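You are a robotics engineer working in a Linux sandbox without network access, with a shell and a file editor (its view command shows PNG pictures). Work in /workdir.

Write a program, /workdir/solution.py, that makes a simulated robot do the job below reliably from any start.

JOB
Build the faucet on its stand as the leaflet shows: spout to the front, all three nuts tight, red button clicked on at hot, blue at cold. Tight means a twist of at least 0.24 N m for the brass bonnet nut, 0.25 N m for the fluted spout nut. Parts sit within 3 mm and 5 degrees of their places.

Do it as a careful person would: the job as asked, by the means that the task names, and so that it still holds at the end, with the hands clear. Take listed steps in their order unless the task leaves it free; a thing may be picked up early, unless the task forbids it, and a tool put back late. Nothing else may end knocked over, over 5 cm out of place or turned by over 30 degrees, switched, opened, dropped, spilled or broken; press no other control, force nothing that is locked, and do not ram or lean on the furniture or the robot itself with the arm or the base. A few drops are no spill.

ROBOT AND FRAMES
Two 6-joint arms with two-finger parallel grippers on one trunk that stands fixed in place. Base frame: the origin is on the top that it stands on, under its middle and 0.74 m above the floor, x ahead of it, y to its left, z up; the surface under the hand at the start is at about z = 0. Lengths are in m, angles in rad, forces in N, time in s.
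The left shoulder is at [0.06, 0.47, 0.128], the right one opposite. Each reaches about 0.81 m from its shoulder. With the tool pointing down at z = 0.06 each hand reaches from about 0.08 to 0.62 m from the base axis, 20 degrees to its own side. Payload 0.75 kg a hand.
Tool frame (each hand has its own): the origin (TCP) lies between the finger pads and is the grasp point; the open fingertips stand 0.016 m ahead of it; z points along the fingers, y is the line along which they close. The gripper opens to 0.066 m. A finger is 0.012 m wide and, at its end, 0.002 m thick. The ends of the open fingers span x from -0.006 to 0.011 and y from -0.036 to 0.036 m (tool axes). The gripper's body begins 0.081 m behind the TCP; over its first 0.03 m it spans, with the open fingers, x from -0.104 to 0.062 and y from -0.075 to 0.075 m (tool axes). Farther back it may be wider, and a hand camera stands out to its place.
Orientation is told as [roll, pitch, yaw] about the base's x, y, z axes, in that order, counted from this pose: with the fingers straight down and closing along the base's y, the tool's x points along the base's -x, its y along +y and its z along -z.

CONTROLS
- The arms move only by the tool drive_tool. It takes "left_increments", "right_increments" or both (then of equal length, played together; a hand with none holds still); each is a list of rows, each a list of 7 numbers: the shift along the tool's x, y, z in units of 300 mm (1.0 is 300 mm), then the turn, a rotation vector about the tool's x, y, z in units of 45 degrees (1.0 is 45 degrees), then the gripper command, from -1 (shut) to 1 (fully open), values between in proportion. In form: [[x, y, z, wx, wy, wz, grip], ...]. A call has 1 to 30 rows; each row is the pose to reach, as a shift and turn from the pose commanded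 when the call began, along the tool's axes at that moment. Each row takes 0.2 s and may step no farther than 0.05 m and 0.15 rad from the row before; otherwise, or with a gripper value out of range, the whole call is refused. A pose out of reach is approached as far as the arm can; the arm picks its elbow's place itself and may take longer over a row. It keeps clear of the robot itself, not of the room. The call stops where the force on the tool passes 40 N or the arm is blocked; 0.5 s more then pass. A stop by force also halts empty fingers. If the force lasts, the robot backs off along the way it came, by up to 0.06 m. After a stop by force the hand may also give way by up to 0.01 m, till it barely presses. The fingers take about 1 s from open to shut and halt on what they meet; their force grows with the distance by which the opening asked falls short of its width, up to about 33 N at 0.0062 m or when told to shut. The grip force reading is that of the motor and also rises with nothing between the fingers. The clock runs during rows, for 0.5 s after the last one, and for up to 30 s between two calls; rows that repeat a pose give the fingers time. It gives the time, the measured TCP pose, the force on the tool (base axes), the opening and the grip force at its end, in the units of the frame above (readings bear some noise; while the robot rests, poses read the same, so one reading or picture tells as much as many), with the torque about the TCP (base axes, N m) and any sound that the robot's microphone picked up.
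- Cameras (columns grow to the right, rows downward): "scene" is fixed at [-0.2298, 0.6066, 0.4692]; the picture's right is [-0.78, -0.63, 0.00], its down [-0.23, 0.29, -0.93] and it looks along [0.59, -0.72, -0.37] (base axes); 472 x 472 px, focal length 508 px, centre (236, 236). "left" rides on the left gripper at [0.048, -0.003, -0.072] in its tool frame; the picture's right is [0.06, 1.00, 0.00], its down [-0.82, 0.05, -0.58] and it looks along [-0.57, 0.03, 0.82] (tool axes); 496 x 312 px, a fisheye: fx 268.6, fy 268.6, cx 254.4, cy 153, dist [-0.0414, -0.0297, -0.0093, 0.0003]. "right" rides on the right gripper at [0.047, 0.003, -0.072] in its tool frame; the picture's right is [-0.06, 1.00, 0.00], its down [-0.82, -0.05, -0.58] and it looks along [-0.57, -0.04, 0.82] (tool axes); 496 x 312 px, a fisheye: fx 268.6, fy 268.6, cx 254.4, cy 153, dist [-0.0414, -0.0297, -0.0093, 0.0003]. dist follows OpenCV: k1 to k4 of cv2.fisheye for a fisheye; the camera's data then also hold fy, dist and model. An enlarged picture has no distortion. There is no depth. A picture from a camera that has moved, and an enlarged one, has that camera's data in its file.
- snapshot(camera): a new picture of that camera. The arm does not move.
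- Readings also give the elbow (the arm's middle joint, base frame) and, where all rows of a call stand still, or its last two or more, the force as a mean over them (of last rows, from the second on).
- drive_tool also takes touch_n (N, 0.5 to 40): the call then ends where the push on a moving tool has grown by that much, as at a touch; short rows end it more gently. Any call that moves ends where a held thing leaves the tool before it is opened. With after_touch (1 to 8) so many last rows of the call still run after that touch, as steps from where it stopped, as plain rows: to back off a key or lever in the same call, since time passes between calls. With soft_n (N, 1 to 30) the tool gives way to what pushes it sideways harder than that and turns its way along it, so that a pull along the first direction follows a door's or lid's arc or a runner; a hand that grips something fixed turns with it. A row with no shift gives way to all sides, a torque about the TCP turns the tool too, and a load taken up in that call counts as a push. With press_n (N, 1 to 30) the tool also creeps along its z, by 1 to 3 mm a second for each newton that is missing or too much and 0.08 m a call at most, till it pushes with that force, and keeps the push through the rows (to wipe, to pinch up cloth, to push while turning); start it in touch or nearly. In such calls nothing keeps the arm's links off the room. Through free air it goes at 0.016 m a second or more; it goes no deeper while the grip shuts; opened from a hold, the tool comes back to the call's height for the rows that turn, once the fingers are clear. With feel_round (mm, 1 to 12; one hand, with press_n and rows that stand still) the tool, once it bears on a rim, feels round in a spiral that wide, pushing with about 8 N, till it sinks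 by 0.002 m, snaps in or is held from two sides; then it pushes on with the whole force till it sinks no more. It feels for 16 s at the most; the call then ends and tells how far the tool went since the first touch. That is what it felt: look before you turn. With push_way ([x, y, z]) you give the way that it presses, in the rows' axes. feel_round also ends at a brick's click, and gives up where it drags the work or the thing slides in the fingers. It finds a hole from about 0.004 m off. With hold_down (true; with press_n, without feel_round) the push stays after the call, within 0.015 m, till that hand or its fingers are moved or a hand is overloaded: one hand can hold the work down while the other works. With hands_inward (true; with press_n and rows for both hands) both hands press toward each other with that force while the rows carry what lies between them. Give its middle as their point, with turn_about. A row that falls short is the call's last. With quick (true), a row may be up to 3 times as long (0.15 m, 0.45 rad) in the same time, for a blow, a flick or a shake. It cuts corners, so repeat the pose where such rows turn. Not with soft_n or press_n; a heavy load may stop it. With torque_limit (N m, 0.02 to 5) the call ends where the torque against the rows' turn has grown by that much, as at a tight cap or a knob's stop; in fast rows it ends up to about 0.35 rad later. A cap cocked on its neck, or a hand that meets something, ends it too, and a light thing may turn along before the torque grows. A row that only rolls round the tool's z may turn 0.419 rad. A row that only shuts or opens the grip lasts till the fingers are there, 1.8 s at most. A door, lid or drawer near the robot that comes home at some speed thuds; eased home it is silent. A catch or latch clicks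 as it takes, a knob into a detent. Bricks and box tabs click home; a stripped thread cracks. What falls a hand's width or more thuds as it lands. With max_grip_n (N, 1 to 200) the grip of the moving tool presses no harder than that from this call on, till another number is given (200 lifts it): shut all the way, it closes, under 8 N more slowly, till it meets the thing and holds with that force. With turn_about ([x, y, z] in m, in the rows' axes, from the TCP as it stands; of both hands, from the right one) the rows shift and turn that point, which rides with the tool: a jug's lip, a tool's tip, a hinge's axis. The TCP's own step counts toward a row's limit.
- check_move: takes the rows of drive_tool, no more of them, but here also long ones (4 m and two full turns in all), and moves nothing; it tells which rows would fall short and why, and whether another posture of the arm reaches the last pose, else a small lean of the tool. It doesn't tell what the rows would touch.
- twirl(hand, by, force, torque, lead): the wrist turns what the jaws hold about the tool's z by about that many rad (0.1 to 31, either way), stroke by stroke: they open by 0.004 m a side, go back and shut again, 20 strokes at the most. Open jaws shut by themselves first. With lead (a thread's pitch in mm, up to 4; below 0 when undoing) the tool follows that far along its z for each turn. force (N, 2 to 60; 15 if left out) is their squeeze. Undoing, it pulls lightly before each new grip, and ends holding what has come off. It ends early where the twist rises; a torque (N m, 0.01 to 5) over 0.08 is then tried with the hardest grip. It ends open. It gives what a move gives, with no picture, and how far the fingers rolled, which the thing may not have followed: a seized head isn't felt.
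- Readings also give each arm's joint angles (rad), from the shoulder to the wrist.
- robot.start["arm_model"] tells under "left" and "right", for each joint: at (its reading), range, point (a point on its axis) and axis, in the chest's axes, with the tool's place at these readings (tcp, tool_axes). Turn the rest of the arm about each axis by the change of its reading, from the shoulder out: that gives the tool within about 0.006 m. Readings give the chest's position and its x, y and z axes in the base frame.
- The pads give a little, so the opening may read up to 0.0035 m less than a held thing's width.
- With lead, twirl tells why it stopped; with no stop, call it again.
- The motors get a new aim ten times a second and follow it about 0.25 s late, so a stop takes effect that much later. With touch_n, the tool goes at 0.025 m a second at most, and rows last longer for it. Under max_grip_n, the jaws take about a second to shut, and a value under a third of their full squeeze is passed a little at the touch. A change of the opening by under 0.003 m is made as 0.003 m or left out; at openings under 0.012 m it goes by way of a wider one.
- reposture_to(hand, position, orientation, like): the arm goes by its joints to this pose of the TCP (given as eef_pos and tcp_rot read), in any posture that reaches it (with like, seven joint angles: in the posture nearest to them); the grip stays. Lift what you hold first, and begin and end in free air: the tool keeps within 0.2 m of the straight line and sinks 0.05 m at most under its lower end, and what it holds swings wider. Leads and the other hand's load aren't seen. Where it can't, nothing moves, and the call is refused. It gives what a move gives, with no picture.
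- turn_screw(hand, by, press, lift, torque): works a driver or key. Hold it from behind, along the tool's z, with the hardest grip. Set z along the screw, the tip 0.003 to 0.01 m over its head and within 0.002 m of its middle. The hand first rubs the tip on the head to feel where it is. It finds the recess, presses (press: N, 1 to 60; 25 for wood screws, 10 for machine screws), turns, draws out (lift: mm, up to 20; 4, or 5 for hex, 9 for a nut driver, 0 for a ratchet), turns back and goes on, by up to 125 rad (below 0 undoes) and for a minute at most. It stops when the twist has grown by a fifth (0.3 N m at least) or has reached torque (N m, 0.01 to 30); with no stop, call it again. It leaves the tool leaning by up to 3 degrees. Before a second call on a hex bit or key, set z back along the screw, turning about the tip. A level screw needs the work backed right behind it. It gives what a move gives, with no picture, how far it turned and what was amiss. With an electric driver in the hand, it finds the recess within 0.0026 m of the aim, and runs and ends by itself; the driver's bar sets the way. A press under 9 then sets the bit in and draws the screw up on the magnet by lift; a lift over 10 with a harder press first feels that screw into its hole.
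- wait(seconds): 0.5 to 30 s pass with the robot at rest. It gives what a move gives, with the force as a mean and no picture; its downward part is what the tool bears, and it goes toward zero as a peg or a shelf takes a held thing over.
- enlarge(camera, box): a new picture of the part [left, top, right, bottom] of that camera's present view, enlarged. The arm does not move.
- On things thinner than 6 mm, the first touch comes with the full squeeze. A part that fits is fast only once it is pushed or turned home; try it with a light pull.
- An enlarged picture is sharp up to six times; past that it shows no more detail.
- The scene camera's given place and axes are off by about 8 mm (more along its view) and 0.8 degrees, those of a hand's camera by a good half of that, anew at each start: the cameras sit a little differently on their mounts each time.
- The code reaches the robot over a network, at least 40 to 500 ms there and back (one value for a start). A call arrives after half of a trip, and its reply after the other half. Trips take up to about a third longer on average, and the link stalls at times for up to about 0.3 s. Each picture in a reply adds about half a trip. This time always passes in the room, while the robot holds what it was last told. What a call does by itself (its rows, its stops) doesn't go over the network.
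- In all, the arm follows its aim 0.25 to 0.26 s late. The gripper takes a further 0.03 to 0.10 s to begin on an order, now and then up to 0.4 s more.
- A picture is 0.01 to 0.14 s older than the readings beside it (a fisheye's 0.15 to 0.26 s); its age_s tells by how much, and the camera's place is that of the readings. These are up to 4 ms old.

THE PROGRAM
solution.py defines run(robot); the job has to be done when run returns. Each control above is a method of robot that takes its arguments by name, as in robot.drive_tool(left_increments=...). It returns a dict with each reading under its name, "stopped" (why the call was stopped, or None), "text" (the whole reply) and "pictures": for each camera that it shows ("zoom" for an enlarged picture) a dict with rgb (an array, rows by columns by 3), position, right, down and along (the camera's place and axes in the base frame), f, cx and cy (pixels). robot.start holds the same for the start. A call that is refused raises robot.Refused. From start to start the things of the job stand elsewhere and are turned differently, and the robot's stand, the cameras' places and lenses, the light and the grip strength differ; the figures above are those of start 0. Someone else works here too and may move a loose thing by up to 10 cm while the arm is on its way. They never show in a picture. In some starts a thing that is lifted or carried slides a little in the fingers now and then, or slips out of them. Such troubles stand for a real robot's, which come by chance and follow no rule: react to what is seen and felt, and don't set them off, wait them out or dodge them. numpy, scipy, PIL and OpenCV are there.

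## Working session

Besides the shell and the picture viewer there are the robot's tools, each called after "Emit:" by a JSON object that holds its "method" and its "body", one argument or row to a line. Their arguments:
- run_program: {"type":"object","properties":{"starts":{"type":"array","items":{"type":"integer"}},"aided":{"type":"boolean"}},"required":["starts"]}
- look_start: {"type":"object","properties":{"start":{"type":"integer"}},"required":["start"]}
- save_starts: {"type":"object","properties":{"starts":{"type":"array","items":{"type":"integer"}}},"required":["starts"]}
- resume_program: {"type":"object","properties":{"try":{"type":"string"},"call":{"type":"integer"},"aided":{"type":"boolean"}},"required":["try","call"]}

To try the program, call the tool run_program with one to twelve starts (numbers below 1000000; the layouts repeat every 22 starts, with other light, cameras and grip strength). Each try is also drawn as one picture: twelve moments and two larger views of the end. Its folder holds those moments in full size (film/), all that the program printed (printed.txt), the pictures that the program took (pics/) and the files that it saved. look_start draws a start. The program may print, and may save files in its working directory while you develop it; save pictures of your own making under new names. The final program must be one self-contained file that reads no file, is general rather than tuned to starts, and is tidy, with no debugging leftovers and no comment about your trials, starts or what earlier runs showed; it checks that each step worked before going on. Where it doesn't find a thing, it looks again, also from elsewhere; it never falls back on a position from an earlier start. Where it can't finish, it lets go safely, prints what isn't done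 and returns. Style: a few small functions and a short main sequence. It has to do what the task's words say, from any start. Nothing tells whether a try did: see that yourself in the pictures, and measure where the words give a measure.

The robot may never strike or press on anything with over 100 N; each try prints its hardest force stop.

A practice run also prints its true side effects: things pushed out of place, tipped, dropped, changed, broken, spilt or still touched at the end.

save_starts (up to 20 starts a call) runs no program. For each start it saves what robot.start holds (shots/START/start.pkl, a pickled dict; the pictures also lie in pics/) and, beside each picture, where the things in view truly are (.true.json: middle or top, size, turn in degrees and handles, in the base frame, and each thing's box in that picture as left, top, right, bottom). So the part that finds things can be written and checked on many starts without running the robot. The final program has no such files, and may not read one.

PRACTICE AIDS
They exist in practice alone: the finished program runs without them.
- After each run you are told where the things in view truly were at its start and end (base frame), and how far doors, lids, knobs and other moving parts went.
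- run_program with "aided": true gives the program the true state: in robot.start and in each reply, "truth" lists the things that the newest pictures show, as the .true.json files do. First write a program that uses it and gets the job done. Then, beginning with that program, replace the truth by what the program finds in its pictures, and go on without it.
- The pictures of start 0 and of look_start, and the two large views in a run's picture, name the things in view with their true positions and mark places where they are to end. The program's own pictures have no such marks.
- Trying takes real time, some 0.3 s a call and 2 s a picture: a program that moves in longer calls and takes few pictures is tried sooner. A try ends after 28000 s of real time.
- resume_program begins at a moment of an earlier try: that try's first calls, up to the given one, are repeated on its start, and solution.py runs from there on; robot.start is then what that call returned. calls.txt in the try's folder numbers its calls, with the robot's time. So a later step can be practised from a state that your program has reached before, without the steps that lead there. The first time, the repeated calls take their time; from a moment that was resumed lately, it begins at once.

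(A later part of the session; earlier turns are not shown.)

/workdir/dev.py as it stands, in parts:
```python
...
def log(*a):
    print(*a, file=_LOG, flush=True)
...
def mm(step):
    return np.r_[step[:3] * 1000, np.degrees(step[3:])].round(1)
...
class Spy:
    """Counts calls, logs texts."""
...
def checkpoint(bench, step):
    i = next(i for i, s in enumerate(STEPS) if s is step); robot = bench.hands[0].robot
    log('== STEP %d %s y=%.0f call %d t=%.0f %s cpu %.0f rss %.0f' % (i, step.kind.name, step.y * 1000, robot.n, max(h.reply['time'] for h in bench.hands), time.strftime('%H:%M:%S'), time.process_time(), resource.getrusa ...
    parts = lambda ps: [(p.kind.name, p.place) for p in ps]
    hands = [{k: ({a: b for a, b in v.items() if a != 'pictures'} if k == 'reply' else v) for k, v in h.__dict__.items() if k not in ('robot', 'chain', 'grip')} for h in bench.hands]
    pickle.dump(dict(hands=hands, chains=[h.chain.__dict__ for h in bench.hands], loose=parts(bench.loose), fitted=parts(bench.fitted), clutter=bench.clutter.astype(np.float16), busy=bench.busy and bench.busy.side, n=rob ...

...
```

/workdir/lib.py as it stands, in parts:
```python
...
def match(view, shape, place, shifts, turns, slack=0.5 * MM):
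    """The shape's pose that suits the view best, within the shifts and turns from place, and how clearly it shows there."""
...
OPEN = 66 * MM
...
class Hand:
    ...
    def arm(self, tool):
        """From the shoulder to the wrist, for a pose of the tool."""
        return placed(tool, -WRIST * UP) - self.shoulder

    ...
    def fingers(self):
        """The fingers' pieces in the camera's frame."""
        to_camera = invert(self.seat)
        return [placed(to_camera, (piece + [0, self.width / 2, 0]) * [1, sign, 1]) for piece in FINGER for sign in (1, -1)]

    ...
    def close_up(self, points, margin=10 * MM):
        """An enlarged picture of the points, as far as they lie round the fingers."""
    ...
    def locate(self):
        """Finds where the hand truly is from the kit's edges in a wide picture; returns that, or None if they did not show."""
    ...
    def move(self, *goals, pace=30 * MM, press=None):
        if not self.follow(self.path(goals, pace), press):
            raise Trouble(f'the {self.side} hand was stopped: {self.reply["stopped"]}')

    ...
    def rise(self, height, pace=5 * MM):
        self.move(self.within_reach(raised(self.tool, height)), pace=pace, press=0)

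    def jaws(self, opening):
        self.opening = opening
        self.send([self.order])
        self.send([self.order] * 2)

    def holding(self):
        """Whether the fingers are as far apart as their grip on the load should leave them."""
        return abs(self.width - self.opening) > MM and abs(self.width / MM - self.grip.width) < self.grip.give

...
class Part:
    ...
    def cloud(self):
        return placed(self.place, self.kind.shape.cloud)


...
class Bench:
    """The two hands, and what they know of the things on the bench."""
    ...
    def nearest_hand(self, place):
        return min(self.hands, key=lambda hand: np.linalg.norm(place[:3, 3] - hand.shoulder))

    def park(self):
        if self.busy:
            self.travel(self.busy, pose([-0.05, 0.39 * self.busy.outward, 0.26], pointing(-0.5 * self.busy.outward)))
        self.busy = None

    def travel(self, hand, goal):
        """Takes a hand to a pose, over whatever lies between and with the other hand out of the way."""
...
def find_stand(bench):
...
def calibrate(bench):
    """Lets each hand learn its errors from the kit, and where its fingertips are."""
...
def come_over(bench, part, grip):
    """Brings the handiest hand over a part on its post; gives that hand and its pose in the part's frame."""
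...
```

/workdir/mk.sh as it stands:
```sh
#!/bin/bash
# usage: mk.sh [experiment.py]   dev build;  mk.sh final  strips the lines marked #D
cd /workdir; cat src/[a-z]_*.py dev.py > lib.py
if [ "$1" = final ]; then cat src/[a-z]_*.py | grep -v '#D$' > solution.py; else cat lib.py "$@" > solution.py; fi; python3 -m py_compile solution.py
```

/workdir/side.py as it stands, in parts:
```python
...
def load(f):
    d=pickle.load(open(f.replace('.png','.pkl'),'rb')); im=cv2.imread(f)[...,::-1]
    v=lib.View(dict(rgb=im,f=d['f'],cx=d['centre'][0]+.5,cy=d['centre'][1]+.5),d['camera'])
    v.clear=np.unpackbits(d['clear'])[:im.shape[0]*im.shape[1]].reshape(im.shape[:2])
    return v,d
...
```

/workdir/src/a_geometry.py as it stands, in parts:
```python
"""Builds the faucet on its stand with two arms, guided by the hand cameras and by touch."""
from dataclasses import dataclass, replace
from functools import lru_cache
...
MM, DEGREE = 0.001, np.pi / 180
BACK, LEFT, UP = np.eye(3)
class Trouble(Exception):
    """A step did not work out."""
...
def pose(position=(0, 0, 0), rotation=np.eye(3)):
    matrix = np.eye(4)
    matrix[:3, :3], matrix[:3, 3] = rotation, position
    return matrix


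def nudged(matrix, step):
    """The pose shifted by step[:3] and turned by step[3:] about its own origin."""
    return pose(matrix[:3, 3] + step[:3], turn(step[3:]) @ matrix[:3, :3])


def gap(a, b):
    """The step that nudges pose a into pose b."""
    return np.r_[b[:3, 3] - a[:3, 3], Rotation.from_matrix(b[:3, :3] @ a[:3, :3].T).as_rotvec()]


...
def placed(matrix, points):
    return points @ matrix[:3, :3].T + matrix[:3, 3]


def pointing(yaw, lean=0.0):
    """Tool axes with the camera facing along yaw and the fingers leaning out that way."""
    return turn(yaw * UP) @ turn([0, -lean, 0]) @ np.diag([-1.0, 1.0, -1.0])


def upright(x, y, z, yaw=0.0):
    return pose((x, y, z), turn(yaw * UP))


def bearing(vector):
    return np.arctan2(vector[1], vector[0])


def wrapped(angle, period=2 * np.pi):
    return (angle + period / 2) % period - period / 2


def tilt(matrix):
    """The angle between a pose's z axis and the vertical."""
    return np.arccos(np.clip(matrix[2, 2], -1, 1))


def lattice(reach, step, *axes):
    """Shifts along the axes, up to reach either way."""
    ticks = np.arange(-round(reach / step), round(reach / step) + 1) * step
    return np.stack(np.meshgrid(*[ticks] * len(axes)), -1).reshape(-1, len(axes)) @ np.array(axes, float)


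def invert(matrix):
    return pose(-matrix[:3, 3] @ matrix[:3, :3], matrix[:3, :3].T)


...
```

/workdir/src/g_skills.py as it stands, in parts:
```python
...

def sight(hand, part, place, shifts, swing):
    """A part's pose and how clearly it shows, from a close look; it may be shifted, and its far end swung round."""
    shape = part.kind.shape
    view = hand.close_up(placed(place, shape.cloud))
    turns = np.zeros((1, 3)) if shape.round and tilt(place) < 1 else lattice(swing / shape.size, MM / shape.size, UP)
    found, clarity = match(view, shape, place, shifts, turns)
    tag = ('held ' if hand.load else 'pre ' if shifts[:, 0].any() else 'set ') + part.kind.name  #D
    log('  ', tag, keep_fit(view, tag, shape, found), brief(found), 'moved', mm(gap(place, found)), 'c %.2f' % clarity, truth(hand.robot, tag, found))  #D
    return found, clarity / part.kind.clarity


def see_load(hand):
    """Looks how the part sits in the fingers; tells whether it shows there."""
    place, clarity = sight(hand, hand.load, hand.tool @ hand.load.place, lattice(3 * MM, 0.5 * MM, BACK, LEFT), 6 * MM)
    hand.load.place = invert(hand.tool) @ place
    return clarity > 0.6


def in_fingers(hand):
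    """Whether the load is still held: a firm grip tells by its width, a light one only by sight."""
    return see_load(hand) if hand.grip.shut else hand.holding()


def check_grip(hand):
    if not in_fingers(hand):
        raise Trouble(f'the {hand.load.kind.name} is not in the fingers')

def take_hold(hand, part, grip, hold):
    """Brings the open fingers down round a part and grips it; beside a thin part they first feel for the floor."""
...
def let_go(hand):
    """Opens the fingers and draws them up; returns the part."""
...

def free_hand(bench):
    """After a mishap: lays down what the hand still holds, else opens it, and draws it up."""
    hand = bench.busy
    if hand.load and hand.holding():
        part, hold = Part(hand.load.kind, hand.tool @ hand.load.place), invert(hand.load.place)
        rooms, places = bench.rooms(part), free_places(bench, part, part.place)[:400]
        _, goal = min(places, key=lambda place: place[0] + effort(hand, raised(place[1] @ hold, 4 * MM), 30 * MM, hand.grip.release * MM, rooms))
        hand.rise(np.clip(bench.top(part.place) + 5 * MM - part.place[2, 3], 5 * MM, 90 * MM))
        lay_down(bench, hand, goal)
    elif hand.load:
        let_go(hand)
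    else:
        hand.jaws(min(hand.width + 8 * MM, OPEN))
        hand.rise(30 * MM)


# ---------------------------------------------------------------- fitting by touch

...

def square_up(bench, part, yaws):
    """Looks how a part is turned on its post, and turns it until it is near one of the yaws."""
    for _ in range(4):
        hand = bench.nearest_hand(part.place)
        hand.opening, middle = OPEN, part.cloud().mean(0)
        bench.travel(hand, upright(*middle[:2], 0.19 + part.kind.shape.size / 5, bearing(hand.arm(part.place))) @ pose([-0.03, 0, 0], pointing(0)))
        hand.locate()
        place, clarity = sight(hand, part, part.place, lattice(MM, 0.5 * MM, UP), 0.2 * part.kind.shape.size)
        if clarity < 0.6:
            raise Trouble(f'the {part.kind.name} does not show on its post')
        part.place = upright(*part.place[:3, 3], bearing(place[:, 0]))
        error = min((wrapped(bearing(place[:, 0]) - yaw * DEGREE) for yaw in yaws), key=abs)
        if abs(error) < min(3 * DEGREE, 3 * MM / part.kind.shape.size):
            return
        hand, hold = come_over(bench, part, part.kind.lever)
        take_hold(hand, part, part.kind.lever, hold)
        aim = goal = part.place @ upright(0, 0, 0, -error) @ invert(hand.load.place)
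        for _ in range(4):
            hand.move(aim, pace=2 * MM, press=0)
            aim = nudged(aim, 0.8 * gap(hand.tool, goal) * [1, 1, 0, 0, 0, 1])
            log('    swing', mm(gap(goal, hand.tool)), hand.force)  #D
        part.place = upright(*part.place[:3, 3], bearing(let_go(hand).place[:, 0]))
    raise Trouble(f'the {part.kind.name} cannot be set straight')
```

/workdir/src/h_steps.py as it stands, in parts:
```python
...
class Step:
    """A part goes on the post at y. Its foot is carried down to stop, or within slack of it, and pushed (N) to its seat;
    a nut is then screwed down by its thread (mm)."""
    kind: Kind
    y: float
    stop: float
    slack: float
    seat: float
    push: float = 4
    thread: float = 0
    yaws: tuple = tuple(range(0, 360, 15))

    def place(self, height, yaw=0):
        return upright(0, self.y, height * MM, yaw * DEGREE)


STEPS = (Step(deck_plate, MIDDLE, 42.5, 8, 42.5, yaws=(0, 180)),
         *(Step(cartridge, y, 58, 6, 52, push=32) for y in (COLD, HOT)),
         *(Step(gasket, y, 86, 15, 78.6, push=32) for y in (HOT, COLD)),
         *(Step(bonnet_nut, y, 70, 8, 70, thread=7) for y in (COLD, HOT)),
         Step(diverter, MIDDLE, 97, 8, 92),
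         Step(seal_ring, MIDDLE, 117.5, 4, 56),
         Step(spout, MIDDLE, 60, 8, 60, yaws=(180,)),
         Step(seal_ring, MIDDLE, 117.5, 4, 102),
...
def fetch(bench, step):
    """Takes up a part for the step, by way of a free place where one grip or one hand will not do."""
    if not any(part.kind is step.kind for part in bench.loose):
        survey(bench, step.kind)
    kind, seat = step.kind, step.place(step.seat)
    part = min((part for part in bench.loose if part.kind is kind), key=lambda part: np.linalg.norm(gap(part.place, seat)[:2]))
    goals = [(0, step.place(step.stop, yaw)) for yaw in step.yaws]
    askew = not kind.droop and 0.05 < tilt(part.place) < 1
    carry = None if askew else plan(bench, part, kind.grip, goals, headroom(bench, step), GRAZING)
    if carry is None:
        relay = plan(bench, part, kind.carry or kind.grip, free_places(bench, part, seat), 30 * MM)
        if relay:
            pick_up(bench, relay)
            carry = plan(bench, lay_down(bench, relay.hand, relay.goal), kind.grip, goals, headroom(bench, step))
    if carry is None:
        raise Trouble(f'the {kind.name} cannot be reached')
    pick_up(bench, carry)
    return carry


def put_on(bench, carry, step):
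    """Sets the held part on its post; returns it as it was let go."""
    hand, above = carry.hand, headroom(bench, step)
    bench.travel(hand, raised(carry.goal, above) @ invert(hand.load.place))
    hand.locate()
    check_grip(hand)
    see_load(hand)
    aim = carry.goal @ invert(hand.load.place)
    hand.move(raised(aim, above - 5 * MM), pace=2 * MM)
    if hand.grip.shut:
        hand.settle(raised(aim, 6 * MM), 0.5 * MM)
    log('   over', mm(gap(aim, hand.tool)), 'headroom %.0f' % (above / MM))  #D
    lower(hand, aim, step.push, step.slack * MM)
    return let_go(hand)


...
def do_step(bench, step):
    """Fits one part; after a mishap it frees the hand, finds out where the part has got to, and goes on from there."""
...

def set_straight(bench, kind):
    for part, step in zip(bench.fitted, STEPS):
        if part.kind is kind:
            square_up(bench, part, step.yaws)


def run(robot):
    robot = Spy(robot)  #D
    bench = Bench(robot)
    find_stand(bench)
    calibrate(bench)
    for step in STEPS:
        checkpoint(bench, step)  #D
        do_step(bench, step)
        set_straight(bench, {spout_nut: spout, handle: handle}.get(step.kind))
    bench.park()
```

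```bash
cd /workdir; cp -r src src_bak3; python3 - <<'EOF'
import re
def sub(path, old, new):
    s = open(path).read()
    assert s.count(old) == 1, (path, old, s.count(old))
    open(path, 'w').write(s.replace(old, new))
g = 'src/g_skills.py'
sub(g, '''def sight(hand, part, place, shifts, swing):
    """A part's pose and how clearly it shows, from a close look; it may be shifted, and its far end swung round."""
    shape = part.kind.shape
    view = hand.close_up(placed(place, shape.cloud))
    turns = np.zeros((1, 3)) if shape.round and tilt(place) < 1 else lattice(swing / shape.size, MM / shape.size, UP)
    found, clarity = match(view, shape, place, shifts, turns)
''', '''SLIDES = np.vstack([lattice(MM, 0.5 * MM, BACK, LEFT) - depth * MM * UP for depth in range(3, 13)])


def sight(hand, part, place, shifts, swing):
    """A part's pose and how clearly it shows, from a close look; it may be shifted, and its far end swung round.

    A held part may also have slid down in the fingers.
    """
    shape = part.kind.shape
    view = hand.close_up(placed(place, shape.cloud))
    turns = np.zeros((1, 3)) if shape.round and tilt(place) < 1 else lattice(swing / shape.size, MM / shape.size, UP)
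    found, clarity = match(view, shape, place, shifts, turns)
    if part is hand.load:
        slid, then = match(view, shape, place, SLIDES, turns)
        if then > 1.1 * clarity: log('   slid? %.2f -> %.2f' % (clarity, then), mm(gap(place, slid))[:3])  #D
        if then > max(1.25 * clarity, part.kind.clarity) and place[2, 3] - slid[2, 3] > 3 * MM:
            found, clarity = slid, then
''')
sub(g, '''def in_fingers(hand):
    """Whether the load is still held: a firm grip tells by its width, a light one only by sight."""
    return see_load(hand) if hand.grip.shut else hand.holding()


def check_grip(hand):
    if not in_fingers(hand):
''', '''def in_fingers(hand, look=False):
    """Whether the load is still held: a firm grip tells by its width, a light one only by sight."""
    if hand.grip.shut:
        return see_load(hand)
    if look and hand.holding():
        see_load(hand)
    return hand.holding()


def check_grip(hand, look=False):
    if not in_fingers(hand, look):
''')
sub(g, '''def square_up(bench, part, yaws):
    """Looks how a part is turned on its post, and turns it until it is near one of the yaws."""
    for _ in range(4):
        hand = bench.nearest_hand(part.place)
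        hand.opening, middle = OPEN, part.cloud().mean(0)
        bench.travel(hand, upright(*middle[:2], 0.19 + part.kind.shape.size / 5, bearing(hand.arm(part.place))) @ pose([-0.03, 0, 0], pointing(0)))
        hand.locate()
        place, clarity = sight(hand, part, part.place, lattice(MM, 0.5 * MM, UP), 0.2 * part.kind.shape.size)
        if clarity < 0.6:
            raise Trouble(f'the {part.kind.name} does not show on its post')
        part.place = upright(*part.place[:3, 3], bearing(place[:, 0]))
        error = min((wrapped(bearing(place[:, 0]) - yaw * DEGREE) for yaw in yaws), key=abs)
        if abs(error) < min(3 * DEGREE, 3 * MM / part.kind.shape.size):
            return
        hand, hold = come_over(bench, part, part.kind.lever)
        take_hold(hand, part, part.kind.lever, hold)
        aim = goal = part.place @ upright(0, 0, 0, -error) @ invert(hand.load.place)
        for _ in range(4):
            hand.move(aim, pace=2 * MM, press=0)
            aim = nudged(aim, 0.8 * gap(hand.tool, goal) * [1, 1, 0, 0, 0, 1])
            log('    swing', mm(gap(goal, hand.tool)), hand.force)  #D
        part.place = upright(*part.place[:3, 3], bearing(let_go(hand).place[:, 0]))
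    raise Trouble(f'the {part.kind.name} cannot be set straight')
''', '''def skew(bench, part, yaws):
    """Looks how a part is turned on its post; tells how far that is from the nearest of the yaws."""
    hand, middle, size = bench.nearest_hand(part.place), part.cloud().mean(0), part.kind.shape.size
    for side in (0, 0.6, -0.6):
        hand.opening = OPEN
        over = upright(*middle[:2], 0.19 + size / 5, bearing(hand.arm(part.place)) + side)
        bench.travel(hand, over @ pose([-0.03, 0, 0], pointing(0)))
        hand.locate()
        place, clarity = sight(hand, part, part.place, lattice(MM, 0.5 * MM, UP), min(0.8 * size, 50 * MM))
        if clarity > 0.8:
            part.place = upright(*part.place[:3, 3], bearing(place[:, 0]))
            return min((wrapped(bearing(place[:, 0]) - yaw * DEGREE) for yaw in yaws), key=abs)
    raise Trouble(f'the {part.kind.name} does not show on its post')


def swing(bench, part, angle):
    """Turns a part on its post."""
    hand, hold = come_over(bench, part, part.kind.lever)
    take_hold(hand, part, part.kind.lever, hold)
    aim = goal = part.place @ upright(0, 0, 0, angle) @ invert(hand.load.place)
    for _ in range(4):
        hand.move(aim, pace=2 * MM, press=0)
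        aim = nudged(aim, 0.8 * gap(hand.tool, goal) * [1, 1, 0, 0, 0, 1])
        log('    swing', mm(gap(goal, hand.tool)), hand.force)  #D
    part.place = upright(*part.place[:3, 3], bearing(let_go(hand).place[:, 0]))
''')
h = 'src/h_steps.py'
sub(h, '''    check_grip(hand)
    see_load(hand)
''', '''    check_grip(hand, look=True)
''')
sub(h, '''    a nut is then screwed down by its thread (mm)."""''', '''    a nut is then screwed down by its thread (mm). A part that a nut will drag round is set ahead of its yaw by so much."""''')
sub(h, '''    yaws: tuple = tuple(range(0, 360, 15))

''', '''    yaws: tuple = tuple(range(0, 360, 15))
    ahead: float = 0

''')
sub(h, "yaws=(180,)),", "yaws=(180,), ahead=5),")
sub(h, "step.place(step.stop, yaw)) for yaw", "step.place(step.stop, yaw + step.ahead)) for yaw")
s = open(h).read()
s = s[:s.index('def set_straight')] + '''def set_straight(bench, kind):
    """Turns the fitted parts of a kind until they show in line with the stand; tells whether any had to be turned."""
    turned = False
    for part, step in zip(bench.fitted, STEPS):
        for attempt in range(6 if part.kind is kind else 0):
            try:
                angle = skew(bench, part, step.yaws)
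                if abs(angle) < min(3 * DEGREE, 5 * MM / kind.shape.size):
                    break
                turned = True
                swing(bench, part, -angle)
            except Trouble as trouble:
                print(f'{trouble}; trying again')
                log('  TROUBLE', trouble)  #D
                open_hand(bench.busy)
            if attempt == 5:
                raise Trouble(f'the {kind.name} cannot be set straight')
    return turned


def assemble(bench):
    find_stand(bench)
    calibrate(bench)
    for step in STEPS:
        checkpoint(bench, step)  #D
        do_step(bench, step)
        set_straight(bench, {spout_nut: spout, handle: handle, blue_button: handle}.get(step.kind))


def run(robot):
    robot = Spy(robot)  #D
    bench = Bench(robot)
    try:
        assemble(bench)
        print('The faucet is built.')
    except (Trouble, robot.Refused) as trouble:
        print(f'Stopped: {trouble}. Not fitted:', ', '.join(step.kind.name for step in STEPS[len(bench.fitted):]) or 'nothing')
        with suppress(Trouble, robot.Refused):
            free_hand(bench)
    with suppress(Trouble, robot.Refused):
        bench.park()
'''
open(h, 'w').write(s)
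sub('src/a_geometry.py', 'from dataclasses', 'from contextlib import suppress\nfrom dataclasses')
sub(g, '''def free_hand(bench):
    """After a mishap: lays down what the hand still holds, else opens it, and draws it up."""
    hand = bench.busy
    if hand.load and hand.holding():
''', '''def open_hand(hand):
    if hand.load:
        let_go(hand)
    else:
        hand.jaws(min(hand.width + 8 * MM, OPEN))
        hand.rise(30 * MM)


def free_hand(bench):
    """After a mishap: lays down what the hand still holds, else opens it, and draws it up."""
    hand = bench.busy
    if hand is None:
        return
    if hand.load and hand.holding():
''')
sub(g, '''    elif hand.load:
        let_go(hand)
    else:
        hand.jaws(min(hand.width + 8 * MM, OPEN))
        hand.rise(30 * MM)


# ---------------------------------------------------------------- fitting''', '''    else:
        open_hand(hand)


# ---------------------------------------------------------------- fitting''')
d = 'dev.py'
sub(d, "set_straight(bench, {spout_nut: spout, handle: handle}.get(step.kind))", "set_straight(bench, {spout_nut: spout, handle: handle, blue_button: handle}.get(step.kind))")
EOF
cat > full.py <<'EOF'

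# dev: go on after a failed step, so that later steps are tried too
import traceback
def run(robot):
    robot = Spy(robot); bench = Bench(robot)
    find_stand(bench); calibrate(bench)
    for step in STEPS:
        checkpoint(bench, step)
        try:
            do_step(bench, step)
        except Exception as e:
            log('  STEP FAILED', repr(e), '' if isinstance(e, Trouble) else traceback.format_exc())
            try: free_hand(bench)
            except Exception as e: log('  FREE FAILED', repr(e)); bench.busy.load = None
            if step.kind in (deck_plate,): break
            bench.fitted.append(Part(step.kind, step.place(step.seat - step.thread, step.yaws[0])))
        try:
            set_straight(bench, {spout_nut: spout, handle: handle, blue_button: handle}.get(step.kind))
        except Exception as e:
            log('  STRAIGHT FAILED', repr(e), '' if isinstance(e, Trouble) else traceback.format_exc())
    bench.park()
    log('== END t=%.0f' % max(h.reply['time'] for h in bench.hands), time.strftime('%H:%M:%S'))
EOF
./mk.sh full.py; cat lg; cat t4.py | head -60; nproc; free -g
```

```text
#!/bin/bash
d=$(ls -d /workdir/runs/${1:-*}* | tail -1); echo $d; sed 's/  */ /g; s/\[ /[/g' $d/dev.log | cut -c1-${2:-220}
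import sys, json, glob, pickle, time
import lib
from lib import *
NAME={'plate':deck_plate,'seal ring':seal_ring,'red':red_button,'blue':blue_button,'gasket':gasket,'diverter':diverter,'cartridge':cartridge,'bonnet':bonnet_nut,'dome':dome,'handle':handle,'swing':spout,'spout nut':spout_nut}
HOME={deck_plate:[(120,0,12)],seal_ring:[(150,-246,20),(150,-316,20)],red_button:[(92,266,12)],blue_button:[(92,200,12)],gasket:[(-44,252,20.4),(-44,-252,20.4)],diverter:[(96,-250,12)],cartridge:[(-44,196,12),(-44,-196,12)],bonnet_nut:[(-38,326,12),(-38,-316,12)],dome:[(26,208,12),(26,-208,12)],handle:[(40,298,12),(40,-298,12)],spout:[(149,172,13)],spout_nut:[(110,-180,12)]}
class R: pass
for s in map(int,sys.argv[1:]):
    r=R(); r.start=pickle.load(open('shots/%d/start.pkl'%s,'rb'))
    x0=0.289 if s in (0,1,3,6,8,10,12,13,15,17,18,19) else 0.389
    T={}
    for f in sorted(glob.glob('shots/%d/pics/*.true.json'%s)):
        for t in json.load(open(f))['things']: T[(t['name'],tuple(t['centre']))]=t
    b=Bench(r)
    for h in b.hands: h.kit=pose((x0,-0.08,0))
    for k,homes in HOME.items():
        ts=[t for t in T.values() if any(n in t['name'] and kk is k for n,kk in NAME.items())]
        for hm in homes:
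            p=pose(np.array(hm)*MM)
            if k is spout: p=upright(.149,.172,.012)@rests((90,),3,1)[0]
            else:
                for t in ts:
                    c=np.array(t['centre'])-[x0,-.08,0]
                    if len(homes)==1 or (k is not seal_ring and c[1]*hm[1]>0):
                        p=upright(c[0],c[1],max(t['foot_top_z'][0],0),np.radians(t['yaw']+90))
                        if t['tilt']>80: p=upright(.150,-.286,.012)@rests((150,),90,6.5)[0]
                        elif t['tilt']>3: p=settled(k.shape,p); print('settled',brief(p),t['tilt'],t['foot_top_z'])
            b.loose.append(Part(k,p))
    out=[]
    lib.log=lambda *a: out.append(' '.join(map(str,a)))
    last=[0]
    def pu(bench,c): bench.loose.remove(c.part); last[0]=c.part.kind
    def ld(bench,hand,goal):
        p=Part(last[0],goal); bench.loose.append(p); return p
    lib.pick_up, lib.lay_down = pu, ld
    t0=time.time()
    for st in STEPS:
        try: c=fetch(b,st); b.fitted.append(Part(st.kind,raised(c.goal,(st.seat-st.stop)*MM)))
        except Trouble as e: out.append('  TROUBLE %s'%e)
    print(s,'%.1fs'%(time.time()-t0))
    for l in out:
        w=l.split()
        if len(sys.argv)<4 or 'TROUBLE' in l or float(l.split(' (')[0].split()[-1])>9: print(l)
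2
               total        used        free      shared  buff/cache   available
Mem:               3           0           3           0           0           3
Swap:              0           0           0
```

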